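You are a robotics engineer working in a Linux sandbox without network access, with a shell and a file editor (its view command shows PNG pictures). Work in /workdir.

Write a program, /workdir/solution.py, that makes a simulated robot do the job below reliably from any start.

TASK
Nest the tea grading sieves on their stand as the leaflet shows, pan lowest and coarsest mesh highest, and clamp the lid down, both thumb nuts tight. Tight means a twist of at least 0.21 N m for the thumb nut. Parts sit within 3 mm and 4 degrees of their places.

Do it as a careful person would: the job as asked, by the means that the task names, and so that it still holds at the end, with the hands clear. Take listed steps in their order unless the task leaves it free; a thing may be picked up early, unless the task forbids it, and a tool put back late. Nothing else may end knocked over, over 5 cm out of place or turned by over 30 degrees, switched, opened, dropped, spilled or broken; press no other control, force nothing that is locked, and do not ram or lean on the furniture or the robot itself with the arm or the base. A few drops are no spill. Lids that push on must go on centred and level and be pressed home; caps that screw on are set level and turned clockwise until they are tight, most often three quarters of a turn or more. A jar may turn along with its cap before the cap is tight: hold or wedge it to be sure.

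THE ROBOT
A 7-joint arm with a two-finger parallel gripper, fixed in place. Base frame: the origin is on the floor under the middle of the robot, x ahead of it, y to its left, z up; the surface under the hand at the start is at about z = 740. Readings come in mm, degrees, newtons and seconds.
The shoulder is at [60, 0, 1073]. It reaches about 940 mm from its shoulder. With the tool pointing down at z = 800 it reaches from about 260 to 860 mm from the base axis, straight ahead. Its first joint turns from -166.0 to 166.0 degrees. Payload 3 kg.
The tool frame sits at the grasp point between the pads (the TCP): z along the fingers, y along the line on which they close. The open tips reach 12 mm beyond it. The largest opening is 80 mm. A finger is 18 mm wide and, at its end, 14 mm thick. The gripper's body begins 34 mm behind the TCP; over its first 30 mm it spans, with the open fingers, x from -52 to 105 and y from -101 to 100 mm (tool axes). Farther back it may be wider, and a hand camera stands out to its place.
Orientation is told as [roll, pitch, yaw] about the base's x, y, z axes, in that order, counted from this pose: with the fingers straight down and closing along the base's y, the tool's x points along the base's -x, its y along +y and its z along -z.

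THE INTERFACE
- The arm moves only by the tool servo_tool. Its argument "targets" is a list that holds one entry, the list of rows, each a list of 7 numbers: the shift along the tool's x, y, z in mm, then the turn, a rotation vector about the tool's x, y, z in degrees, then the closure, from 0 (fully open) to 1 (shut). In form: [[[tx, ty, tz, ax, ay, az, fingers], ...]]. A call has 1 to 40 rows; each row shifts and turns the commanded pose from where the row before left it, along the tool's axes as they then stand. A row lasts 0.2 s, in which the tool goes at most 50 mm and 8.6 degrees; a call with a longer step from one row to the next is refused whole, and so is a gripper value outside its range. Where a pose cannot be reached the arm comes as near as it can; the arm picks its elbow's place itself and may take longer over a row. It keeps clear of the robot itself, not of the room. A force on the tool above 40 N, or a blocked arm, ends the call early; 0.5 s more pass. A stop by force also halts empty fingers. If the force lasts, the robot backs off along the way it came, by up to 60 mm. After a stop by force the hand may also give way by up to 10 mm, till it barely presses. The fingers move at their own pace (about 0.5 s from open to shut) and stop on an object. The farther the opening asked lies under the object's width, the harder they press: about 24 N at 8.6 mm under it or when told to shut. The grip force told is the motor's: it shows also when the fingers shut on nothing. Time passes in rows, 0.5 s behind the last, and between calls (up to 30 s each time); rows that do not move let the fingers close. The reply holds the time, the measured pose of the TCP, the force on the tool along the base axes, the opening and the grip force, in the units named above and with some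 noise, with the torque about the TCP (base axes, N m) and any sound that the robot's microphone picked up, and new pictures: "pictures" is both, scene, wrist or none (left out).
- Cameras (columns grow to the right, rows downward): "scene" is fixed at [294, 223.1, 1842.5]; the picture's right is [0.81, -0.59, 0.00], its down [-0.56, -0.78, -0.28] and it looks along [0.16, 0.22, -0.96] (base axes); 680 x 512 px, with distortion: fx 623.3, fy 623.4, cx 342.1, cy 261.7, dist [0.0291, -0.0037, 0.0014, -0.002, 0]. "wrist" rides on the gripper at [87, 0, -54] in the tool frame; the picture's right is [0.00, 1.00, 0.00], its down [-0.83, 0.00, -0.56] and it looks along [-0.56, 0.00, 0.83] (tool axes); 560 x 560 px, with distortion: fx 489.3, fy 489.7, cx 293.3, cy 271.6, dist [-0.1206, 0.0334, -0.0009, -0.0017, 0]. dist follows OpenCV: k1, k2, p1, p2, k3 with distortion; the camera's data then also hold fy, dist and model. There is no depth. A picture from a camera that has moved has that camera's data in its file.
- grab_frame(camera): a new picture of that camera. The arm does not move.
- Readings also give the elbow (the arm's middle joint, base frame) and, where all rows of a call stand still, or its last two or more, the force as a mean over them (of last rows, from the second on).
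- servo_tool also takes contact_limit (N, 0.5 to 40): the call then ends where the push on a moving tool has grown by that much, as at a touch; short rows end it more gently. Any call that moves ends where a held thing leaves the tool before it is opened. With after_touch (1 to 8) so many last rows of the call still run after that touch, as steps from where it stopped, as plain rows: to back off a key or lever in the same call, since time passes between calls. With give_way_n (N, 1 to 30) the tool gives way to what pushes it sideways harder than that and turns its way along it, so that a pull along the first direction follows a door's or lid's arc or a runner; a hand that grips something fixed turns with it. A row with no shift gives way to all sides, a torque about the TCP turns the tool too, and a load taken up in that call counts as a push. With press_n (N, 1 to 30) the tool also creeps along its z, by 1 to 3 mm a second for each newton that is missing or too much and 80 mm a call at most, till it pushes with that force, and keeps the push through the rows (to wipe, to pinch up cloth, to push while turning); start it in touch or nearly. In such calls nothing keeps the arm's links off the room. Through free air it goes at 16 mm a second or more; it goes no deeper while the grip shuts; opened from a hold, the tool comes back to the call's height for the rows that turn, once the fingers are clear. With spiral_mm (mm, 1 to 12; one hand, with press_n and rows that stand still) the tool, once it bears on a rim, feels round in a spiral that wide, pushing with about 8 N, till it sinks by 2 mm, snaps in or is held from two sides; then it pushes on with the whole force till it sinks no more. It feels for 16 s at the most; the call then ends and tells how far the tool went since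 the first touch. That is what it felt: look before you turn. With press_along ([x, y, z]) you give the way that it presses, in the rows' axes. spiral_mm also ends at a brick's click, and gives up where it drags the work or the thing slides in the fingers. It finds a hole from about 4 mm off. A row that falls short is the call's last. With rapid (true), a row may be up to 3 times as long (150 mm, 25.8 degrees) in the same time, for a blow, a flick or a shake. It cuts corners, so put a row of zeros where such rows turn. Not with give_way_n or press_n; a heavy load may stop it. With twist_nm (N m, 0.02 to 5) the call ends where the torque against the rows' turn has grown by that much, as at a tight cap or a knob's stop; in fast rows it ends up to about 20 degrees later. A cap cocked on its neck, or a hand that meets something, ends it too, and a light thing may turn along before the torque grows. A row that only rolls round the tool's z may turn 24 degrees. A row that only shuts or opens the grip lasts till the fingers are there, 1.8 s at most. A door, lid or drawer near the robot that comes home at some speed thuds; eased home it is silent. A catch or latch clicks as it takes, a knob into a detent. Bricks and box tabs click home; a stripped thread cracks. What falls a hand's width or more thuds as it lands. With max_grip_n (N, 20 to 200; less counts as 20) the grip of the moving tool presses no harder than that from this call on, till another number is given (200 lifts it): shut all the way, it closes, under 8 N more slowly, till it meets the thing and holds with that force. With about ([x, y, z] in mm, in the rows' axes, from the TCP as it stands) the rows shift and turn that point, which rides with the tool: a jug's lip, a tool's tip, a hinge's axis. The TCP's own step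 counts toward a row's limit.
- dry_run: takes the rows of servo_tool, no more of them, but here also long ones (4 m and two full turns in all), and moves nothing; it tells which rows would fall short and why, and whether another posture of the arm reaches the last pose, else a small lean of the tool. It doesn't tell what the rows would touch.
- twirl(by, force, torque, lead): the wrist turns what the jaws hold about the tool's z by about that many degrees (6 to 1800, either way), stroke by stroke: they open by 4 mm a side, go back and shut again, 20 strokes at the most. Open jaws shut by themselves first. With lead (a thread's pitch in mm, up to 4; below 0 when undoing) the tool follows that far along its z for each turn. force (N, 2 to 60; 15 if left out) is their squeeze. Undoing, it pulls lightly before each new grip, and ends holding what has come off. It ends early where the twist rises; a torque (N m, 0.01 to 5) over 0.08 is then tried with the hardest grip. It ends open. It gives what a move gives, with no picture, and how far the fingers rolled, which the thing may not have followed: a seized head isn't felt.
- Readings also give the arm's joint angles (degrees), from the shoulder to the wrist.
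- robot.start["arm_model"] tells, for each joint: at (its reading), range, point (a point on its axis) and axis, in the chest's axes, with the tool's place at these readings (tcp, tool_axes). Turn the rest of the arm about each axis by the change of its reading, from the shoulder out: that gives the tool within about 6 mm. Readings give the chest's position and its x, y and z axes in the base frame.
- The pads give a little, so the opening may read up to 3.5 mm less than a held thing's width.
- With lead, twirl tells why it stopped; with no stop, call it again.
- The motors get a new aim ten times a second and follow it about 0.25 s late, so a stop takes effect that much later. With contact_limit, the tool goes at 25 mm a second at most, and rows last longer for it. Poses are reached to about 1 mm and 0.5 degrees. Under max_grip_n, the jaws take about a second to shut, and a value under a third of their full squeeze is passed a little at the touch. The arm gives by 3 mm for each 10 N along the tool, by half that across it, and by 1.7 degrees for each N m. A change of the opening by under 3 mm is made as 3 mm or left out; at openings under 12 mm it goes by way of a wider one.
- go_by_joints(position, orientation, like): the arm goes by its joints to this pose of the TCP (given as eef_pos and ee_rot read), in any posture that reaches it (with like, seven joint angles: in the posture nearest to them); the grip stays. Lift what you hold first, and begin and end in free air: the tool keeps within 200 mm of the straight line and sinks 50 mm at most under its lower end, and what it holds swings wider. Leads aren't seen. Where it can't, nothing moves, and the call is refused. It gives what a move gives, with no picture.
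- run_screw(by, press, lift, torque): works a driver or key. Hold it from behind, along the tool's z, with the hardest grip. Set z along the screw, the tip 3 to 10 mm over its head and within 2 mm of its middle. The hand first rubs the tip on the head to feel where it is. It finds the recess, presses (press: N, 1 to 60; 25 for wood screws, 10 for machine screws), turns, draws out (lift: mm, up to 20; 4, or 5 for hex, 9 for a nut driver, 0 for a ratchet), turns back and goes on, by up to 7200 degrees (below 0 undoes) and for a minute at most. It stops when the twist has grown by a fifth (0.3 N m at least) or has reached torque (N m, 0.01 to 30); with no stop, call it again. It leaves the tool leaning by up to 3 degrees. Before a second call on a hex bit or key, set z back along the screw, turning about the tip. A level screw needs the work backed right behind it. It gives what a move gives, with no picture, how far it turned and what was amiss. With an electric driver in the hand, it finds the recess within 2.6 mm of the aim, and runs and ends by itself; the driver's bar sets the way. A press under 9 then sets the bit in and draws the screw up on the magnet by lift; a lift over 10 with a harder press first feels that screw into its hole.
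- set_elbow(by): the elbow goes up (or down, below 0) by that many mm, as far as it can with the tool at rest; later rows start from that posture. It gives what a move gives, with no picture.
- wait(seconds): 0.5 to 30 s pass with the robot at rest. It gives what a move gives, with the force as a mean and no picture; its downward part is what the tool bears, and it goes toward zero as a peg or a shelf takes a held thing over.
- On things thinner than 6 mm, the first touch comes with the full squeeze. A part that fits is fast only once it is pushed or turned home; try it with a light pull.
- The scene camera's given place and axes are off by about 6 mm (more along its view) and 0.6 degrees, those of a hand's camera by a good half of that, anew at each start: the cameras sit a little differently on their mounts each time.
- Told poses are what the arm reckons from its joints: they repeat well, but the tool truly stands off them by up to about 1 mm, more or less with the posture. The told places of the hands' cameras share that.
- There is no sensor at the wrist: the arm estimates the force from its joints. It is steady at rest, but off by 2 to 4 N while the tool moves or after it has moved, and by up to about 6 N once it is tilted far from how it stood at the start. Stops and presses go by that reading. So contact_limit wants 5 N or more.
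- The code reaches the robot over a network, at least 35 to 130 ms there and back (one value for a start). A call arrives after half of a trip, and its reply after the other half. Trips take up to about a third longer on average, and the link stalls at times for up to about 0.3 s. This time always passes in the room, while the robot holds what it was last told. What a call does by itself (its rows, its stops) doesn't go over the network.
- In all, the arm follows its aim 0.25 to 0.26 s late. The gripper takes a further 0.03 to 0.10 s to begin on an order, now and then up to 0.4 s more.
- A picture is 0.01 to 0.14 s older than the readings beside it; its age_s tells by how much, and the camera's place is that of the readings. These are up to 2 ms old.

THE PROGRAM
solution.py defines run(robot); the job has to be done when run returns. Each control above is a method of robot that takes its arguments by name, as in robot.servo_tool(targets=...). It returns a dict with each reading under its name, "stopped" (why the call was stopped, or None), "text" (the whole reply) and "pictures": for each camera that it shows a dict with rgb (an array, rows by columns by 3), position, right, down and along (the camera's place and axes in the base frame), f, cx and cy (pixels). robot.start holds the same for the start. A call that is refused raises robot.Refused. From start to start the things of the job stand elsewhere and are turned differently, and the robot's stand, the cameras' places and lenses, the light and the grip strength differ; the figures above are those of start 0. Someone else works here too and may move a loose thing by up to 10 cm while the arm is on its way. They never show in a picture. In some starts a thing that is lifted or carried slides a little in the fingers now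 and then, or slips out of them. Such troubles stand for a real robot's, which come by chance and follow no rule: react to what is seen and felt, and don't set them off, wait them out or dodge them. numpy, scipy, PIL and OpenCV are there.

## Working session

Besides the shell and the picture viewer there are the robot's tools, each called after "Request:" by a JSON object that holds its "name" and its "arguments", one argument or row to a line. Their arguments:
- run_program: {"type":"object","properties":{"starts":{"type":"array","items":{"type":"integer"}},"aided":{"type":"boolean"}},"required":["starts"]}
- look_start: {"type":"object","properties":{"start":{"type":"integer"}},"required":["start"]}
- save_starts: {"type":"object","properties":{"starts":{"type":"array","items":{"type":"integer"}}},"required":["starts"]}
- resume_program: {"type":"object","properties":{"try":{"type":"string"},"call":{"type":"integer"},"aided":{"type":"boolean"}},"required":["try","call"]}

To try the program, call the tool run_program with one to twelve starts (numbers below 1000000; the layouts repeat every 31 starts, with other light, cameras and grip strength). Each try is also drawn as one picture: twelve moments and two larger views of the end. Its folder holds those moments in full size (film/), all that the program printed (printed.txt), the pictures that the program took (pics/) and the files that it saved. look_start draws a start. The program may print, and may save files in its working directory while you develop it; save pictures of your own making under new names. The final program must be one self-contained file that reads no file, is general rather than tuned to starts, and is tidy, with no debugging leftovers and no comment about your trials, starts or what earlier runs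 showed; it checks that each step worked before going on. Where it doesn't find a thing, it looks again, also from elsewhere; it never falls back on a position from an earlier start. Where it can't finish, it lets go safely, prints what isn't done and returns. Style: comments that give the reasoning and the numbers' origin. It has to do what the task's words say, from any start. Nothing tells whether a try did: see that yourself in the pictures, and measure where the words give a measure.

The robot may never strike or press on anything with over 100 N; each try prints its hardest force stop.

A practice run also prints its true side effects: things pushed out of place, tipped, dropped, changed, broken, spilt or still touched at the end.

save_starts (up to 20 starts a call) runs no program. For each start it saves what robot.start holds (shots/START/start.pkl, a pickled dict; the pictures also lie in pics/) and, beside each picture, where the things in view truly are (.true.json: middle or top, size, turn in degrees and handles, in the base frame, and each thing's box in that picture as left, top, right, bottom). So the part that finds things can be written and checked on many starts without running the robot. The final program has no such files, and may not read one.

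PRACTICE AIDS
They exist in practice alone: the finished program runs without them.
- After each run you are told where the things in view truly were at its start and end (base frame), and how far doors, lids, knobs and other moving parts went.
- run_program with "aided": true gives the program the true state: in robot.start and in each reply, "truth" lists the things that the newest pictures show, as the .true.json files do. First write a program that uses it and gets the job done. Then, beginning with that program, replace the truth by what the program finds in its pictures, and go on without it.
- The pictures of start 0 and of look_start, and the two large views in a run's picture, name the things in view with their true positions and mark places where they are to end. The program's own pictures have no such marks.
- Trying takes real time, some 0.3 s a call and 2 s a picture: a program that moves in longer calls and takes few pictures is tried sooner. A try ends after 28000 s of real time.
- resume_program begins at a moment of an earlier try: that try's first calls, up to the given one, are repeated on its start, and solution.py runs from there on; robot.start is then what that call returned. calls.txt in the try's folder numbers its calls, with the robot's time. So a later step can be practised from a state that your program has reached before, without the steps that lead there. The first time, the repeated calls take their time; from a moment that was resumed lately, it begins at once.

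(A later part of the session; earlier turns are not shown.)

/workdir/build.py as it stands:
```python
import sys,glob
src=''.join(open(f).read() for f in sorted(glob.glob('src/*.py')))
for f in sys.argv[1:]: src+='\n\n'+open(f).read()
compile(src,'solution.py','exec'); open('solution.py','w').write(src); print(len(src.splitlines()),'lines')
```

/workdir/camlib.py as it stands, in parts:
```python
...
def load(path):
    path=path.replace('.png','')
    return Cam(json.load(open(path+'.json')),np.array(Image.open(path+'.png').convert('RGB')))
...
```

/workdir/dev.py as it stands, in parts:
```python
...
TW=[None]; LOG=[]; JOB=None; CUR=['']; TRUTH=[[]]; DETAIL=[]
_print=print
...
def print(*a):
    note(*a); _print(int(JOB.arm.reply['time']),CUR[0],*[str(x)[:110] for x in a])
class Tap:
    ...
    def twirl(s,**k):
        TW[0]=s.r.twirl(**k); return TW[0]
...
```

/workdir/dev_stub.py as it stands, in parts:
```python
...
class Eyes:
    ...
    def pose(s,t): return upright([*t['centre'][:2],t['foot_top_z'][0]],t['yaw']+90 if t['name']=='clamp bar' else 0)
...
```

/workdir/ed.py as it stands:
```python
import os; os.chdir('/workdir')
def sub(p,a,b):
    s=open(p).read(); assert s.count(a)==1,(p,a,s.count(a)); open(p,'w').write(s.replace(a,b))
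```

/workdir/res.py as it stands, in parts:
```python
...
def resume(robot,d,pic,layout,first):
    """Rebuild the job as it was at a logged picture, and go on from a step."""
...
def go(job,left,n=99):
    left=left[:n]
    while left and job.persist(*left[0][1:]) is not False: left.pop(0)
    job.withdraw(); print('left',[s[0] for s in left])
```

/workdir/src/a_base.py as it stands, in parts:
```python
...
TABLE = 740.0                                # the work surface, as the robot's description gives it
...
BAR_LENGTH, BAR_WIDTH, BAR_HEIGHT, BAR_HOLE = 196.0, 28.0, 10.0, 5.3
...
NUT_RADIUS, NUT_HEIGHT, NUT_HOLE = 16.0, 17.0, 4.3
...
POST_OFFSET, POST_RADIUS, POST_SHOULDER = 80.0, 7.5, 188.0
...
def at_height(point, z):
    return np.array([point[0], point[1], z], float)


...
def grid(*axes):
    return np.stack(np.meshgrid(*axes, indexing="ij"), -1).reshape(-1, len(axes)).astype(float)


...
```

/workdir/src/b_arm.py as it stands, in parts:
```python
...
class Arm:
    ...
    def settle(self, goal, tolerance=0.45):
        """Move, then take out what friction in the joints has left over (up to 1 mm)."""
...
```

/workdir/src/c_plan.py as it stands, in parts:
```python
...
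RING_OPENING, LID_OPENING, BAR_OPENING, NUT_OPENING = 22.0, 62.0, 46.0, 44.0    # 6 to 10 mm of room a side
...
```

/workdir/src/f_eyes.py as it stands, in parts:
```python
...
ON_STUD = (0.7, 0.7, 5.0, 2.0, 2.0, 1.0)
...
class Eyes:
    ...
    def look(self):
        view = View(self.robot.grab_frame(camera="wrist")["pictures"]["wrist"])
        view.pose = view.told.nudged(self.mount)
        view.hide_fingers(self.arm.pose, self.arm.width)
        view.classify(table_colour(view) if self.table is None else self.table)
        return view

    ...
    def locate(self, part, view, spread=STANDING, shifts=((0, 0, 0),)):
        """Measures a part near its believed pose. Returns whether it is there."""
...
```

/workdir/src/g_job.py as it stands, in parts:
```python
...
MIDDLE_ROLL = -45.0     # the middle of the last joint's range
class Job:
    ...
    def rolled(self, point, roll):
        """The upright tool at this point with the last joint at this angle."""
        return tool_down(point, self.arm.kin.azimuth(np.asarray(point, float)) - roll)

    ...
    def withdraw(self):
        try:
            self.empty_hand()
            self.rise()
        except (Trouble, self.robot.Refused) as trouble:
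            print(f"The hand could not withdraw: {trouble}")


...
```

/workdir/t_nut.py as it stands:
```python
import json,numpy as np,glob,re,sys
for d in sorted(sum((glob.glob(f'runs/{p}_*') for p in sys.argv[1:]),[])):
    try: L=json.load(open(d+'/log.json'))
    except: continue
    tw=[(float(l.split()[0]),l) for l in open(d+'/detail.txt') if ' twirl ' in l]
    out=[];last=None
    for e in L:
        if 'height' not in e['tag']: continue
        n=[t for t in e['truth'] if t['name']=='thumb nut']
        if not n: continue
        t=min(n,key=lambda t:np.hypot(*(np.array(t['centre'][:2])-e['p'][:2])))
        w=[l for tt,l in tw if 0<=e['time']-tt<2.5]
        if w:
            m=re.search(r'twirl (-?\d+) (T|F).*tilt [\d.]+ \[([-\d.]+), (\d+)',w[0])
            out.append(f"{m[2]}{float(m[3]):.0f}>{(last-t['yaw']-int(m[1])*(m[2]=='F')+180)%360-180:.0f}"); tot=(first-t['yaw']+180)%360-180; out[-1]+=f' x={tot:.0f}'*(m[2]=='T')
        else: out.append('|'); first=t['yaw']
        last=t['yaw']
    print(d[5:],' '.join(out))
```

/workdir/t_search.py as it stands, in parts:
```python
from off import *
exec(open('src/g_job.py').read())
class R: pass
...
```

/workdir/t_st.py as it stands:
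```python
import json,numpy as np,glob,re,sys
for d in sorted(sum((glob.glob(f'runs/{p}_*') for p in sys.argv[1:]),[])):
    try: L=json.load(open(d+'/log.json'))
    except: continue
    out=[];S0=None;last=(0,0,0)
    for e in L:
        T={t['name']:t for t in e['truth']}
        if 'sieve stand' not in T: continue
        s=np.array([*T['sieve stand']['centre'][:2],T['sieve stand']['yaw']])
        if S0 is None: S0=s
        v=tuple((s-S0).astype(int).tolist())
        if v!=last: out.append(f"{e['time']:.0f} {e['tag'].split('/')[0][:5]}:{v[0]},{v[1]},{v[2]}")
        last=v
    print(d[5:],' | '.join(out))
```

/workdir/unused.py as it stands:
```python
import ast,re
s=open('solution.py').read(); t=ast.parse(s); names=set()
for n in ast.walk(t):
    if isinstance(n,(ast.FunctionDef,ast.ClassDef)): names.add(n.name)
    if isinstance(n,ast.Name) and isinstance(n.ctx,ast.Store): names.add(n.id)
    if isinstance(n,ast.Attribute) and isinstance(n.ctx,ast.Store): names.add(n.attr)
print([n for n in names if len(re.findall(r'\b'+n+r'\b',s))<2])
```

```bash
cd /workdir && for d in runs/031_start121 runs/031_start123; do echo $d; grep -n -E "twirl|locate nut" $d/detail.txt | tail -26 | cut -c1-260; done
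```

```text
runs/031_start121
250:  681.8   locate nut True 0.74 [ 604.1 -128.4  938.8] tilt 0.0 in stand [ -1.  -79.5 198.8] ERR [0.1 0.6 0.3] truetilt 0
251:  696.7   twirl 100 False [ 604.  -129.4  954.6] tilt 0.2 [100.0, 2, [-2.5, 10.6, -11.0, 123.6, 2.8, 46.1, 53.0], None] squeeze 24.7
253:  696.7   locate nut True 0.78 [ 604.  -128.8  938.3] tilt 0.2 in stand [ -1.1 -79.9 198.3] ERR [-0.   0.2 -0.2] truetilt 0
254:  710.9   twirl 100 False [ 604.1 -129.1  954.1] tilt 0.4 [100.0, 2, [-2.5, 10.5, -11.0, 123.8, 3.0, 45.7, 53.2], None] squeeze 24.7
256:  710.9   locate nut True 0.74 [ 603.6 -128.7  937.9] tilt 0.4 in stand [ -1.4 -80.  197.9] ERR [-0.4  0.2 -0.6] truetilt 0
257:  724.5   twirl 100 False [ 603.4 -128.5  953.3] tilt 0.1 [100.0, 2, [-2.5, 10.6, -11.1, 123.7, 2.9, 46.1, 53.3], None] squeeze 24.7
259:  724.5   locate nut True 0.78 [ 603.1 -128.8  937.8] tilt 0.3 in stand [ -1.9 -80.2 197.8] ERR [-0.8  0.2  0.3] truetilt 0
260:  745.7   twirl 100 True [ 603.4 -129.5  952.8] tilt 0.2 [63.0, 3, [-2.7, 10.6, -10.9, 123.8, 2.9, 45.8, 52.4], 'the twist at the wrist rose to the torque asked for'] squeeze 24.7
262:  745.7   locate nut True 0.77 [ 602.9 -128.8  937.6] tilt 0.1 in stand [ -2.1 -80.2 197.6] ERR [-0.1  0.2  0.1] truetilt 0
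265:  753.8   locate nut True 0.88 [650.8  24.  945.1] tilt 0.4 in stand [ -0.2  79.9 205.1] ERR [-0.2  0.  -0.4] truetilt 0
266:  807.4   twirl 720 False [651.4  23.8 957.9] tilt 0.6 [720.0, 6, [-1.4, 14.9, 4.0, 116.5, -2.2, 48.5, -43.3], None] squeeze 24.7
268:  807.4   locate nut True 0.86 [650.4  24.2 942.7] tilt 0.4 in stand [ -0.7  79.9 202.7] ERR [-0.6  0.2  0.2] truetilt 0
269:  861.6   twirl 720 False [650.8  23.7 956.8] tilt 1.0 [720.0, 6, [-3.4, 14.8, 5.7, 117.1, -0.8, 47.6, -44.4], None] squeeze 24.7
271:  861.6   locate nut True 0.84 [650.3  24.1 940.2] tilt 0.1 in stand [ -0.7  79.8 200.2] ERR [-0.7  0.1 -0.3] truetilt 0
272:  898.8   twirl 469 False [650.6  23.4 954.8] tilt 0.1 [469.0, 4, [8.7, 15.3, -6.6, 116.7, 2.3, 48.1, 62.9], None] squeeze 24.7
274:  898.8   locate nut True 0.81 [650.1  24.2 938.8] tilt 0.2 in stand [ -0.9  79.9 198.8] ERR [-0.9  0.2  0.3] truetilt 0
275:  912.6   twirl 100 False [649.9  24.1 954.9] tilt 0.3 [100.0, 2, [7.5, 15.2, -5.3, 116.8, 2.3, 48.2, 53.6], None] squeeze 24.7
277:  912.6   locate nut True 0.81 [649.9  24.4 938.2] tilt 0.2 in stand [ -1.2  80.  198.2] ERR [-1.1  0.5 -0.3] truetilt 0
278:  924.9   twirl 100 False [650.3  24.5 954.4] tilt 0.2 [100.0, 2, [7.6, 15.2, -5.4, 116.8, 1.6, 48.1, 53.8], None] squeeze 24.7
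280:  924.9   locate nut True 0.84 [649.8  24.5 937.8] tilt 0.1 in stand [ -1.3  80.1 197.8] ERR [-0.2  0.5  0.3] truetilt 0
281:  947.0   twirl 100 False [650.6  23.9 954.5] tilt 0.4 [100.0, 3, [4.1, 15.0, -1.8, 117.1, 0.4, 47.5, 24.0], None] squeeze 24.7
283:  947.0   locate nut True 0.82 [649.7  24.6 937.5] tilt 0.1 in stand [ -1.4  80.1 197.5] ERR [-0.3  0.6  0. ] truetilt 0
284:  969.7   twirl 100 False [650.5  24.6 953.6] tilt 0.2 [100.0, 3, [7.3, 15.1, -5.2, 117.0, 1.9, 47.7, 53.1], None] squeeze 24.7
286:  969.7   locate nut True 0.81 [649.8  24.9 937.7] tilt 0.0 in stand [ -1.4  80.4 197.7] ERR [-0.2  0.9  0.2] truetilt 0
287:  985.3   twirl 100 True [650.5  24.6 953.6] tilt 0.1 [11.0, 2, [-2.2, 15.2, 4.8, 116.9, -1.6, 47.8, -31.9], 'the twist at the wrist rose to the torque asked for'] squeeze 24.7
289:  985.3   locate nut True 0.81 [649.6  25.2 937.3] tilt 0.1 in stand [ -1.7  80.7 197.3] ERR [-0.4  0.2 -0.2] truetilt 0
runs/031_start123
210:  635.0   locate nut True 0.77 [647.4  70.1 938.4] tilt 0.4 in stand [ -0.8 -80.2 198.4] ERR [ 0.5  0.1 -0.1] truetilt 0
211:  648.7   twirl 100 False [647.8  68.2 954.1] tilt 0.1 [100.0, 2, [10.1, 15.3, -3.5, 116.6, 1.2, 48.2, 54.3], None] squeeze 25.5
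213:  648.7   locate nut True 0.80 [647.3  70.2 938. ] tilt 0.4 in stand [ -0.8 -80.1 198. ] ERR [ 0.4  0.1 -0.5] truetilt 0
214:  662.4   twirl 100 False [647.6  69.2 954.1] tilt 0.3 [100.0, 2, [9.9, 15.4, -3.4, 116.6, 1.3, 48.2, 53.7], None] squeeze 25.5
216:  662.4   locate nut True 0.76 [647.2  70.  937.6] tilt 0.2 in stand [ -1.  -80.3 197.6] ERR [ 0.2 -0.1  0.1] truetilt 0
217:  683.3   twirl 100 True [647.7  69.5 954.1] tilt 0.1 [59.0, 2, [2.7, 15.4, 4.2, 116.5, -1.5, 48.2, -10.4], 'the twist at the wrist rose to the torque asked for'] squeeze 25.5
219:  683.3   locate nut True 0.77 [646.7  70.  937.6] tilt 0.2 in stand [ -1.5 -80.2 197.6] ERR [-0.3  1.   0.1] truetilt 0
222:  692.3   locate nut True 0.84 [625.  228.4 945.2] tilt 0.5 in stand [  0.5  79.6 205.2] ERR [ 0.   0.4 -0.3] truetilt 0
223:  745.4   twirl 720 False [625.1 227.7 960. ] tilt 0.6 [720.0, 6, [11.7, 18.1, 10.9, 111.7, -4.2, 51.3, -41.7], None] squeeze 25.5
225:  745.4   locate nut True 0.86 [624.8 228.2 942.6] tilt 0.4 in stand [  0.3  79.5 202.6] ERR [-0.1  0.3  0.1] truetilt 0
226:  802.4   twirl 720 False [624.7 227.6 955.3] tilt 0.8 [720.0, 6, [8.9, 18.0, 13.9, 113.3, -6.1, 48.7, -40.4], None] squeeze 25.5
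228:  802.4   locate nut True 0.84 [624.7 228.6 940.1] tilt 0.2 in stand [  0.3  79.8 200.1] ERR [-0.2  0.6 -0.4] truetilt 0
229:  838.1   twirl 438 False [625.5 227.1 955.1] tilt 0.4 [438.0, 4, [17.8, 18.0, 4.4, 112.5, -2.3, 49.7, 35.5], None] squeeze 25.5
231:  838.1   locate nut True 0.82 [624.6 228.4 938.6] tilt 0.1 in stand [  0.1  79.7 198.6] ERR [-0.4  0.4  0.1] truetilt 0
232:  851.1   twirl 100 False [625.5 228.  954.9] tilt 0.1 [100.0, 2, [20.1, 17.9, 2.0, 112.7, -0.8, 49.3, 55.4], None] squeeze 25.5
234:  851.1   locate nut True 0.82 [624.7 228.4 938.2] tilt 0.4 in stand [  0.2  79.7 198.2] ERR [-0.3  0.5 -0.3] truetilt 0
235:  864.2   twirl 100 False [625.7 228.1 954.7] tilt 0.0 [100.0, 2, [20.1, 18.0, 2.0, 112.4, -1.0, 49.7, 55.6], None] squeeze 25.5
237:  864.2   locate nut True 0.81 [624.5 228.4 937.8] tilt 0.3 in stand [  0.   79.7 197.8] ERR [-0.4  0.5  0.3] truetilt 0
238:  886.5   twirl 100 False [624.6 227.5 953.1] tilt 0.1 [100.0, 3, [23.2, 18.0, -1.3, 112.7, 0.5, 49.3, 81.5], None] squeeze 25.5
240:  886.5   locate nut True 0.76 [624.3 228.6 937.6] tilt 0.1 in stand [ -0.1  79.9 197.6] ERR [-0.7  0.6  0.1] truetilt 0
241:  908.9   twirl 100 False [624.2 227.6 953.9] tilt 0.1 [100.0, 3, [19.7, 17.9, 2.4, 112.8, -1.1, 49.2, 54.3], None] squeeze 25.5
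243:  908.9   locate nut True 0.81 [624.1 228.7 937.6] tilt 0.2 in stand [ -0.3  80.  197.6] ERR [0.1 0.7 0.1] truetilt 0
244:  923.1   twirl 100 False [624.5 227.6 954.1] tilt 0.4 [100.0, 2, [19.8, 18.0, 2.3, 112.7, -0.8, 49.4, 55.4], None] squeeze 25.5
246:  923.1   locate nut True 0.76 [624.1 228.6 937.6] tilt 0.2 in stand [ -0.4  79.9 197.6] ERR [0.1 0.6 0.1] truetilt 0
247:  941.3   twirl 100 True [624.7 228.3 953.9] tilt 0.2 [43.0, 2, [12.8, 18.1, 9.7, 112.8, -3.9, 49.1, -0.2], 'the twist at the wrist rose to the torque asked for'] squeeze 25.5
249:  941.3   locate nut True 0.79 [623.9 228.8 937.7] tilt 0.2 in stand [ -0.5  80.2 197.7] ERR [-0.   0.8  0.2] truetilt 0
```

```bash
cd /workdir && tail -22 runs/031_start125/calls.txt | cut -c1-200; grep -n -E "twirl|locate nut" runs/031_start125/detail.txt | tail -8 | cut -c1-250; cat r102.py; python - <<'E'
import json
L=json.load(open('runs/031_start125/log.json'))
print(len(L))
for i,e in list(enumerate(L))[-14:]:
    print(i,e['time'],e['tag'],[(t['name'],t['centre'],t['yaw']) for t in e['truth'] if t['name'] in('thumb nut','sieve stand')])
print(L[-1]['truth'][0])
E
```

```text
359 853.4 s servo_tool
360 854.2 s servo_tool
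361 861.5 s twirl
362 862.5 s servo_tool
363 865.6 s servo_tool
364 865.7 s grab_frame
365 866.7 s servo_tool
366 867.5 s servo_tool
367 868.3 s servo_tool
368 875.9 s twirl
369 877.0 s servo_tool
370 880.0 s servo_tool
371 880.1 s grab_frame
372 881.1 s servo_tool
373 881.9 s servo_tool
374 882.8 s servo_tool
375 883.6 s servo_tool
376 898.3 s twirl
377 899.4 s servo_tool
378 902.4 s servo_tool
379 902.5 s grab_frame
380 904.7 s servo_tool
230:  850.6   twirl 440 False [685.1 118.7 955.1] tilt 0.5 [440.0, 4, [12.0, 22.2, -1.2, 106.0, -0.2, 52.1, 35.5], None] squeeze 31.7
232:  850.6   locate nut True 0.76 [685.5 119.3 938.6] tilt 0.2 in stand [ -0.4  80.9 198.6] ERR [0.6 1.3 0.1] truetilt 0
233:  865.6   twirl 100 False [685.2 118.5 954.5] tilt 0.1 [100.0, 2, [14.1, 22.2, -3.8, 106.1, 1.9, 51.8, 53.6], None] squeeze 31.7
235:  865.6   locate nut True 0.79 [685.7 119.2 938.2] tilt 0.4 in stand [ -0.2  80.7 198.2] ERR [ 0.7  1.3 -0.3] truetilt 0
236:  880.0   twirl 100 False [685.2 118.5 954.2] tilt 0.3 [100.0, 2, [14.1, 22.2, -3.8, 106.1, 2.0, 51.6, 53.9], None] squeeze 31.7
238:  880.0   locate nut True 0.74 [685.6 119.2 937.7] tilt 0.2 in stand [ -0.3  80.8 197.7] ERR [0.7 1.2 0.2] truetilt 0
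239:  902.4   twirl 100 True [684.6 118.3 953.1] tilt 0.1 [63.0, 3, [13.8, 22.2, -3.2, 106.4, 1.4, 51.4, 49.9], 'the twist at the wrist rose to the torque asked for'] squeeze 31.7
241:  902.4   locate nut True 0.74 [685.5 119.2 937.7] tilt 0.2 in stand [ -0.4  80.7 197.7] ERR [0.5 1.2 0.2] truetilt 0
def run(robot):
    job,left=resume(robot,'025_start102',32,9,'nest the yellow sieve'); go(job,left,1)
86
72 522.6 tighten/height/look [('sieve stand', [688.0, 39.0, 849.0], -88.0), ('thumb nut', [685.0, 119.0, 954.0], -146.0), ('thumb nut', [690.0, -41.0, 951.0], 64.0)]
73 581.2 tighten/height/look [('sieve stand', [688.0, 39.0, 849.0], -88.0), ('thumb nut', [685.0, 119.0, 954.0], -146.0), ('thumb nut', [690.0, -41.0, 949.0], 64.0)]
74 620.0 tighten/height/look [('sieve stand', [688.0, 39.0, 849.0], -88.0), ('thumb nut', [685.0, 119.0, 954.0], -146.0), ('thumb nut', [690.0, -41.0, 947.0], -65.0)]
75 632.4 tighten/height/look [('sieve stand', [687.0, 39.0, 849.0], -88.0), ('thumb nut', [685.0, 119.0, 954.0], -146.0), ('thumb nut', [690.0, -41.0, 947.0], -171.0)]
76 646.5 tighten/height/look [('sieve stand', [687.0, 39.0, 849.0], -88.0), ('thumb nut', [685.0, 119.0, 954.0], -146.0), ('thumb nut', [690.0, -41.0, 946.0], 90.0)]
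77 672.2 tighten/height/look [('sieve stand', [687.0, 38.0, 849.0], -88.0), ('thumb nut', [685.0, 118.0, 954.0], -146.0), ('thumb nut', [690.0, -42.0, 946.0], 46.0)]
78 690.7 tighten/height/look [('sieve stand', [687.0, 38.0, 849.0], -88.0), ('thumb nut', [685.0, 118.0, 954.0], -146.0), ('thumb nut', [690.0, -42.0, 946.0], 46.0)]
79 699.7 tighten/height/look [('sieve stand', [687.0, 38.0, 849.0], -88.0), ('thumb nut', [685.0, 118.0, 954.0], -146.0), ('thumb nut', [690.0, -42.0, 946.0], 46.0)]
80 756.3 tighten/height/look [('sieve stand', [687.0, 38.0, 849.0], -88.0), ('thumb nut', [685.0, 118.0, 951.0], -147.0), ('thumb nut', [690.0, -42.0, 946.0], 46.0)]
81 813.6 tighten/height/look [('sieve stand', [687.0, 38.0, 849.0], -88.0), ('thumb nut', [685.0, 118.0, 949.0], -147.0), ('thumb nut', [690.0, -42.0, 946.0], 46.0)]
82 850.6 tighten/height/look [('sieve stand', [687.0, 38.0, 849.0], -88.0), ('thumb nut', [685.0, 118.0, 947.0], 133.0), ('thumb nut', [690.0, -42.0, 946.0], 46.0)]
83 865.6 tighten/height/look [('sieve stand', [687.0, 38.0, 849.0], -88.0), ('thumb nut', [685.0, 118.0, 947.0], 33.0), ('thumb nut', [690.0, -42.0, 946.0], 46.0)]
84 880.0 tighten/height/look [('sieve stand', [687.0, 38.0, 849.0], -88.0), ('thumb nut', [685.0, 118.0, 946.0], -67.0), ('thumb nut', [690.0, -42.0, 946.0], 46.0)]
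85 902.4 tighten/height/look [('sieve stand', [687.0, 38.0, 849.0], -88.0), ('thumb nut', [685.0, 118.0, 946.0], -153.0), ('thumb nut', [690.0, -42.0, 946.0], 46.0)]
{'name': 'sieve stand', 'centre': [687.0, 38.0, 849.0], 'size': [210.0, 136.0, 219.0], 'yaw': -88.0, 'tilt': 0, 'foot_top_z': [740.0, 959.0]}
```

```bash
cd /workdir && cat > r125.py <<'E'
def run(robot):
    job,left=resume(robot,'031_start125',85,1,'tighten the left nut')
    arm=job.arm; arm.squeeze=31.7; nut=job.nuts[1]
    home = TABLE + POST_SHOULDER + BAR_HEIGHT
    def show(tag):
        job.eyes.locate(nut, job.eyes.look(), ON_STUD, grid([0], [0], [0, -3]))
        _print(tag,[(t['centre'],t['yaw']) for t in TRUTH[0] if t['name'] in('thumb nut','sieve stand')])
    show('before')
    for k in range(4):
        arm.settle(job.rolled(at_height(nut.pose.p, max(nut.pose.p[2], home) + NUT_HEIGHT - 1.0), MIDDLE_ROLL))
        r=arm.twirl(30.0,NUT_OPENING)
        _print(TW[0]['text'].replace('\n',' | '))
        show(r)
    job.withdraw()
E
python build.py dev.py res.py r125.py; ls shots | head -40 | tr '\n' ' '
```

```text
1794 lines
0 1 10 11 12 13 14 15 16 17 18 19 2 20 21 22 23 24 25 26 27 28 29 3 30 31 32 33 34 35 36 37 38 39 4 5 6 7 8 9 
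```

Request:
{"name": "resume_program", "arguments": {
  "try": "031_start125",
  "call": 379,
  "aided": true
}}

```text
start 125: the program ran to its end; ended at 980 s after 28 calls; force stops 0; side effects: none; picture: runs/032_start125/film.png
truly, at the start (base frame, mm): sieve stand middle [687.0, 39.0, 849.0], turned -88.0 degrees; brass pan middle [882.0, -224.0, 756.0], turned -106.0 degrees; blue sieve middle [747.0, 275.0, 756.0], turned -110.0 degrees; green sieve middle [571.0, -153.0, 756.0], turned -88.0 degrees; yellow sieve middle [728.0, 501.0, 756.0], turned 173.0 degrees; orange sieve middle [737.0, -188.0, 756.0], turned -72.0 degrees; red sieve middle [580.0, 236.0, 756.0], turned -90.0 degrees; sieve lid middle [578.0, 378.0, 753.0], turned -160.0 degrees; clamp bar middle [545.0, 54.0, 758.0], turned -98.0 degrees; thumb nut middle [521.0, -388.0, 748.0], turned 171.0 degrees; thumb nut middle [564.0, -276.0, 748.0], turned 27.0 degrees
truly, at the end (base frame, mm): sieve stand middle [687.0, 39.0, 849.0], turned -88.0 degrees; brass pan middle [689.0, 39.0, 772.0], turned -90.0 degrees; blue sieve middle [688.0, 38.0, 796.0], turned -129.0 degrees; green sieve middle [688.0, 38.0, 820.0], turned -66.0 degrees; yellow sieve middle [688.0, 38.0, 844.0], turned 140.0 degrees; orange sieve middle [689.0, 38.0, 868.0], turned -55.0 degrees; red sieve middle [688.0, 38.0, 892.0], turned -113.0 degrees; sieve lid middle [688.0, 38.0, 913.0], turned 166.0 degrees; clamp bar middle [688.0, 38.0, 933.0], turned -89.0 degrees; thumb nut middle [685.0, 118.0, 946.0], turned -155.0 degrees; thumb nut middle [690.0, -41.0, 946.0], turned 46.0 degrees; leaflet middle [956.0, 116.0, 873.0], turned -86.0 degrees; bar rest middle [545.0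, 54.0, 746.0], turned -98.0 degrees
before [([687.0, 38.0, 849.0], -88.0), ([685.0, 118.0, 946.0], -153.0), ([690.0, -42.0, 946.0], 46.0)]
time: 921.4 | eef_pos: [685.8, 119.3, 954.0] | ee_rot: [0.0, -0.2, 19.7] | wrist_force: [0.7, 0.4, -0.5] | mean force: [0.66, 0.59, -0.33] | moment: [-0.12, 0.07, 0.15] | width: 47.4 | finger_force: 0.1 | joint angles: [5.8, 22.3, 5.4, 106.1, -2.6, 51.5, -7.2] | elbow: [253.7, 28.1, 1333.9] | chest position: [-0.1, 0.1, 1072.9] | chest axes: [[1.0, 0.0, 0.0], [0.0, 1.0, 0.0], [0.0, 0.0, 1.0]] | fingers rolled: 30.0 | strokes: 2
False [([687.0, 38.0, 849.0], -88.0), ([685.0, 118.0, 946.0], -154.0), ([690.0, -41.0, 946.0], 46.0)]
time: 939.2 | eef_pos: [685.7, 119.2, 953.9] | ee_rot: [0.0, -0.2, 19.0] | wrist_force: [-2.4, 0.1, 0.4] | mean force: [-2.31, 0.01, 0.32] | moment: [-0.1, -0.18, -0.01] | width: 47.4 | finger_force: 0.0 | joint angles: [5.9, 22.3, 5.4, 106.2, -2.5, 51.4, -6.7] | elbow: [254.0, 28.1, 1334.3] | chest position: [-0.1, 0.1, 1072.9] | chest axes: [[1.0, 0.0, 0.0], [0.0, 1.0, 0.0], [0.0, 0.0, 1.0]] | fingers rolled: 30.0 | strokes: 2
False [([687.0, 38.0, 849.0], -88.0), ([685.0, 118.0, 946.0], -154.0), ([690.0, -41.0, 946.0], 46.0)]
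time: 957.8 | eef_pos: [684.6, 119.0, 954.6] | ee_rot: [0.0, 0.2, 27.0] | wrist_force: [1.2, 2.2, -0.7] | mean force: [1.27, 1.84, -0.87] | moment: [-0.28, 0.18, 0.16] | width: 47.4 | finger_force: 0.0 | joint angles: [4.9, 22.3, 6.5, 106.0, -3.2, 52.0, -14.1] | elbow: [254.1, 26.0, 1334.2] | chest position: [-0.1, 0.1, 1072.9] | chest axes: [[1.0, 0.0, 0.0], [0.0, 1.0, 0.0], [0.0, 0.0, 1.0]] | fingers rolled: 30.0 | strokes: 2
False [([687.0, 38.0, 849.0], -88.0), ([685.0, 118.0, 946.0], -155.0), ([690.0, -41.0, 946.0], 46.0)]
time: 975.2 | eef_pos: [685.3, 119.9, 953.8] | ee_rot: [0.0, 0.0, 44.6] | wrist_force: [0.4, -0.1, 0.1] | mean force: [0.3, 0.15, 0.01] | moment: [-0.08, 0.09, 0.11] | width: 47.7 | finger_force: 0.2 | joint angles: [2.6, 22.6, 9.1, 105.9, -4.4, 51.9, -30.9] | elbow: [255.8, 22.0, 1332.9] | chest position: [-0.1, 0.1, 1072.9] | chest axes: [[1.0, 0.0, 0.0], [0.0, 1.0, 0.0], [0.0, 0.0, 1.0]] | fingers rolled: 10.0 | strokes: 2 | stopped: the twist at the wrist rose to the torque asked for
True [([687.0, 39.0, 849.0], -88.0), ([685.0, 118.0, 946.0], -155.0), ([690.0, -41.0, 946.0], 46.0)]
```

```bash
cd /workdir && python - <<'E'
from ed import sub
sub('src/g_job.py','''        home = TABLE + POST_SHOULDER + BAR_HEIGHT

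        def around(lift=0.0):
            # The tips stay 4 mm over the nut's foot, and so clear of the bar.
            return self.rolled(at_height(nut.pose.p, max(nut.pose.p[2], home) + NUT_HEIGHT - 1.0 + lift), MIDDLE_ROLL)
''','''        home, first = TABLE + POST_SHOULDER + BAR_HEIGHT, nut.pose.p

        def around(lift=0.0):
            # The jaws drag the loose stand towards their middle, so that keeps halfway to where the nut first stood.
            # The tips stay 4 mm over the nut's foot, and so clear of the bar.
            z = max(nut.pose.p[2], home) + NUT_HEIGHT - 1.0 + lift
            return self.rolled(at_height((first + nut.pose.p) / 2, z), MIDDLE_ROLL)
''')
import json
for s in (121,123):
    L=json.load(open(f'runs/031_start{s}/log.json'))
    i=next(i for i,e in enumerate(L) if e['tag'].startswith('tighten'))
    print(s,s%31,[(j,L[j]['time'],L[j]['tag']) for j in (i-1,i)])
    t=L[i]['time']
    print([l.strip() for l in open(f'runs/031_start{s}/calls.txt') if l.split()[0].isdigit() and t-16<float(l.split()[1])<t+1])
E
```

```text
121 28 [(84, 535.3, 'fit_nut/assemble/look'), (85, 543.9, 'tighten/height/look')]
['326 532.0 s servo_tool', '327 532.8 s go_by_joints', '328 533.9 s servo_tool', '329 535.3 s servo_tool', '330 535.3 s grab_frame', '331 536.4 s servo_tool', '332 538.3 s go_by_joints', '333 540.0 s servo_tool', '334 541.3 s servo_tool', '335 543.9 s servo_tool', '336 543.9 s grab_frame', '337 544.8 s servo_tool']
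123 30 [(70, 469.1, 'fit_nut/assemble/look'), (71, 477.2, 'tighten/height/look')]
['276 462.1 s servo_tool', '277 463.0 s servo_tool', '278 466.0 s servo_tool', '279 467.7 s servo_tool', '280 469.1 s servo_tool', '281 469.2 s grab_frame', '282 470.4 s servo_tool', '283 471.9 s go_by_joints', '284 473.1 s servo_tool', '285 474.5 s servo_tool', '286 477.2 s servo_tool', '287 477.3 s grab_frame']
```

```bash
cd /workdir && cat > r121.py <<'E'
def run(robot):
    if robot.start['time']>500: job,left=resume(robot,'031_start121',85,28,'tighten the right nut'); job.arm.squeeze=24.7
    else: job,left=resume(robot,'031_start123',71,30,'tighten the right nut'); job.arm.squeeze=25.5
    go(job,left)
E
python build.py dev.py res.py r121.py
```

```text
1786 lines
```

Request:
{"name": "resume_program", "arguments": {
  "try": "031_start121",
  "call": 330,
  "aided": true
}}

```text
start 121: the program ran to its end; ended at 936 s after 88 calls; force stops 0; side effects: none; picture: runs/033_start121/film.png
truly, at the start (base frame, mm): sieve stand middle [629.0, -53.0, 849.0], turned -107.0 degrees; brass pan middle [734.0, -426.0, 756.0], turned -56.0 degrees; blue sieve middle [683.0, 138.0, 756.0], turned -88.0 degrees; green sieve middle [504.0, -246.0, 756.0], turned -90.0 degrees; yellow sieve middle [835.0, 268.0, 756.0], turned -122.0 degrees; orange sieve middle [684.0, -269.0, 756.0], turned -82.0 degrees; red sieve middle [527.0, 150.0, 756.0], turned -86.0 degrees; sieve lid middle [555.0, 290.0, 753.0], turned -5.0 degrees; clamp bar middle [437.0, -84.0, 758.0], turned -117.0 degrees; thumb nut middle [514.0, -412.0, 748.0], turned -72.0 degrees; thumb nut middle [608.0, -405.0, 748.0], turned -155.0 degrees
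truly, at the end (base frame, mm): sieve stand middle [627.0, -52.0, 849.0], turned -107.0 degrees; brass pan middle [627.0, -52.0, 772.0], turned -43.0 degrees; blue sieve middle [628.0, -52.0, 796.0], turned -104.0 degrees; green sieve middle [628.0, -53.0, 820.0], turned -71.0 degrees; yellow sieve middle [628.0, -52.0, 844.0], turned -144.0 degrees; orange sieve middle [628.0, -53.0, 868.0], turned -143.0 degrees; red sieve middle [628.0, -52.0, 892.0], turned -110.0 degrees; sieve lid middle [628.0, -53.0, 913.0], turned -43.0 degrees; clamp bar middle [628.0, -52.0, 933.0], turned 73.0 degrees; thumb nut middle [651.0, 24.0, 946.0], turned -29.0 degrees; thumb nut middle [604.0, -129.0, 946.0], turned -136.0 degrees; leaflet middle [889.0, -80.0, 873.0], turned -80.0 degrees; bar rest middle [437.0, -84.0, 746.0], turned -117.0 degrees
936  left []
```

Request:
{"name": "resume_program", "arguments": {
  "try": "031_start123",
  "call": 281,
  "aided": true
}}

```text
start 123: the program ran to its end; ended at 879 s after 86 calls; force stops 0; side effects: none; picture: runs/034_start123/film.png
truly, at the start (base frame, mm): sieve stand middle [637.0, 149.0, 849.0], turned -82.0 degrees; brass pan middle [724.0, -269.0, 756.0], turned 170.0 degrees; blue sieve middle [627.0, 348.0, 756.0], turned -83.0 degrees; green sieve middle [458.0, -154.0, 756.0], turned -65.0 degrees; yellow sieve middle [752.0, 535.0, 756.0], turned -75.0 degrees; orange sieve middle [661.0, -99.0, 756.0], turned -61.0 degrees; red sieve middle [347.0, 251.0, 756.0], turned -67.0 degrees; sieve lid middle [456.0, 486.0, 753.0], turned 151.0 degrees; clamp bar middle [485.0, 216.0, 758.0], turned -97.0 degrees; thumb nut middle [408.0, 16.0, 748.0], turned -88.0 degrees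; thumb nut middle [578.0, -334.0, 748.0], turned -34.0 degrees; bar rest middle [485.0, 216.0, 746.0], turned -97.0 degrees; leaflet middle [893.0, 109.0, 873.0], turned -89.0 degrees
truly, at the end (base frame, mm): sieve stand middle [636.0, 149.0, 849.0], turned -82.0 degrees; brass pan middle [637.0, 149.0, 772.0], turned -150.0 degrees; blue sieve middle [636.0, 149.0, 796.0], turned -99.0 degrees; red sieve middle [636.0, 150.0, 892.0], turned -93.0 degrees; sieve lid middle [636.0, 149.0, 913.0], turned 114.0 degrees; clamp bar middle [636.0, 150.0, 933.0], turned -82.0 degrees; thumb nut middle [625.0, 228.0, 946.0], turned 5.0 degrees; bar rest middle [485.0, 216.0, 746.0], turned -97.0 degrees; leaflet middle [893.0, 109.0, 873.0], turned -89.0 degrees
879  left []
```

```bash
cd /workdir && python t_nut.py 033 034; python t_st.py 033 034; grep -E "twirl|locate nut" runs/033_start121/detail.txt | cut -c1-130
```

```text
033_start121 | F720>1 F720>-1 F436>0 F100>0 F100>4 T64>91 x=11 | F720>1 F720>0 F451>0 F100>-1 F100>-10 T63>89 x=10
034_start123 | F720>0 F720>0 F384>1 F100>-2 F100>-11 F100>-10 T63>71 x=13 | F720>0 F720>1 F564>-1 F100>-5 T63>75 x=14
033_start121 651 tight:-1,0,0 | 901 tight:-1,1,0 | 934 tight:-2,1,0
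034_start123 661 tight:-1,0,0
  545.1   locate nut True 0.81 [ 605.  -128.9  945.4] tilt 0.6 in stand [ -0.  -79.8 205.4] ERR [-1.   0.1 -0.1] truetilt 0
  599.7   twirl 720 False [ 605.7 -129.   958.9] tilt 0.5 [720.0, 6, [-11.6, 10.3, -1.7, 122.8, 0.1, 47.2, -44.0], None] squeeze 2
  599.7   locate nut True 0.83 [ 604.7 -128.9  942.6] tilt 0.6 in stand [ -0.4 -79.8 202.6] ERR [-1.2  0.1  0.1] truetilt 0
  651.4   twirl 720 False [ 605.2 -129.2  957. ] tilt 0.9 [720.0, 6, [-11.5, 9.9, -2.0, 124.1, 1.1, 45.1, -45.4], None] squeeze 24
  651.4   locate nut True 0.76 [ 604.6 -129.   940.1] tilt 0.1 in stand [ -0.4 -79.9 200.1] ERR [-0.4  0.  -0.4] truetilt 0
  686.7   twirl 436 False [ 605.6 -128.9  953.8] tilt 0.7 [436.0, 4, [-4.5, 10.6, -8.9, 123.6, 1.4, 45.8, 30.2], None] squeeze 24.
  686.7   locate nut True 0.74 [ 604.3 -128.8  938.7] tilt 0.1 in stand [ -0.7 -79.8 198.7] ERR [-0.7  0.2  0.2] truetilt 0
  701.8   twirl 100 False [ 604.4 -129.7  953.7] tilt 0.2 [100.0, 2, [-2.6, 10.8, -11.0, 123.4, 2.9, 46.1, 52.9], None] squeeze 24
  701.8   locate nut True 0.73 [ 604.3 -128.6  938.2] tilt 0.2 in stand [ -0.8 -79.6 198.2] ERR [-0.7  0.4 -0.3] truetilt 0
  713.8   twirl 100 False [ 604.5 -128.9  954.3] tilt 0.1 [100.0, 2, [-2.6, 10.5, -10.9, 123.7, 2.7, 45.8, 53.0], None] squeeze 24
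  713.8   locate nut True 0.73 [ 604.2 -128.8  937.7] tilt 0.1 in stand [ -0.8 -79.9 197.7] ERR [0.2 0.2 0.2] truetilt 0
  732.9   twirl 100 True [ 604.1 -129.2  953.3] tilt 0.1 [64.0, 3, [-2.4, 10.6, -11.1, 123.7, 2.8, 45.8, 53.8], 'the twist at the 
  732.9   locate nut True 0.73 [ 603.8 -128.9  937.6] tilt 0.1 in stand [ -1.2 -80.1 197.6] ERR [-0.2  0.1  0.1] truetilt 0
  741.1   locate nut True 0.87 [651.   24.1 945.2] tilt 0.4 in stand [ -0.   80.1 205.2] ERR [-0.9  0.1 -0.3] truetilt 0
  795.2   twirl 720 False [651.8  23.9 958.5] tilt 0.7 [720.0, 6, [-1.4, 15.1, 4.0, 116.2, -2.2, 49.0, -42.7], None] squeeze 24.7
  795.2   locate nut True 0.87 [650.8  24.  942.4] tilt 0.5 in stand [ -0.2  79.9 202.4] ERR [-0.2  0.1 -0.1] truetilt 0
  850.6   twirl 720 False [651.1  24.  956.3] tilt 1.0 [720.0, 6, [-2.6, 15.4, 5.3, 116.1, -3.0, 49.2, -42.5], None] squeeze 24.7
  850.6   locate nut True 0.84 [650.5  24.2 940.2] tilt 0.2 in stand [ -0.6  80.  200.2] ERR [-0.5  0.3 -0.3] truetilt 0
  887.2   twirl 451 False [650.6  24.1 954.7] tilt 0.2 [451.0, 4, [6.6, 15.1, -4.4, 117.0, 1.2, 47.7, 44.7], None] squeeze 24.7
  887.2   locate nut True 0.83 [650.3  24.4 938.6] tilt 0.1 in stand [ -0.8  80.2 198.6] ERR [-0.7  0.5  0.1] truetilt 0
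  900.6   twirl 100 False [650.9  24.5 954.2] tilt 0.1 [100.0, 2, [7.6, 15.2, -5.4, 116.8, 1.6, 47.9, 53.9], None] squeeze 24.7
  900.6   locate nut True 0.83 [650.3  24.4 938.2] tilt 0.2 in stand [ -0.9  80.2 198.2] ERR [-0.7  0.5 -0.3] truetilt 0
  912.7   twirl 100 False [651.3  23.8 953.8] tilt 0.4 [100.0, 2, [7.5, 15.4, -5.4, 116.6, 2.2, 48.1, 53.6], None] squeeze 24.7
  912.7   locate nut True 0.84 [650.3  24.5 938.1] tilt 0.2 in stand [ -0.8  80.3 198.1] ERR [-0.7  0.6  0.5] truetilt 0
  934.1   twirl 100 True [650.8  23.8 954.2] tilt 0.1 [63.0, 3, [7.3, 15.3, -5.1, 116.7, 1.9, 48.1, 52.3], 'the twist at the wrist
  934.1   locate nut True 0.82 [650.2  24.7 937.5] tilt 0.1 in stand [ -1.   80.4 197.5] ERR [-0.9  0.7 -0. ] truetilt 0
```

```bash
cd /workdir && python build.py && awk 'length>120' solution.py | wc -l && python unused.py; grep -n -E "open\(|pickle|truth|import " solution.py; cp -r src src_035
```

```text
1697 lines
0
['__matmul__']
5:import itertools
7:import cv2
8:import numpy as np
9:from scipy.spatial.transform import Rotation
```

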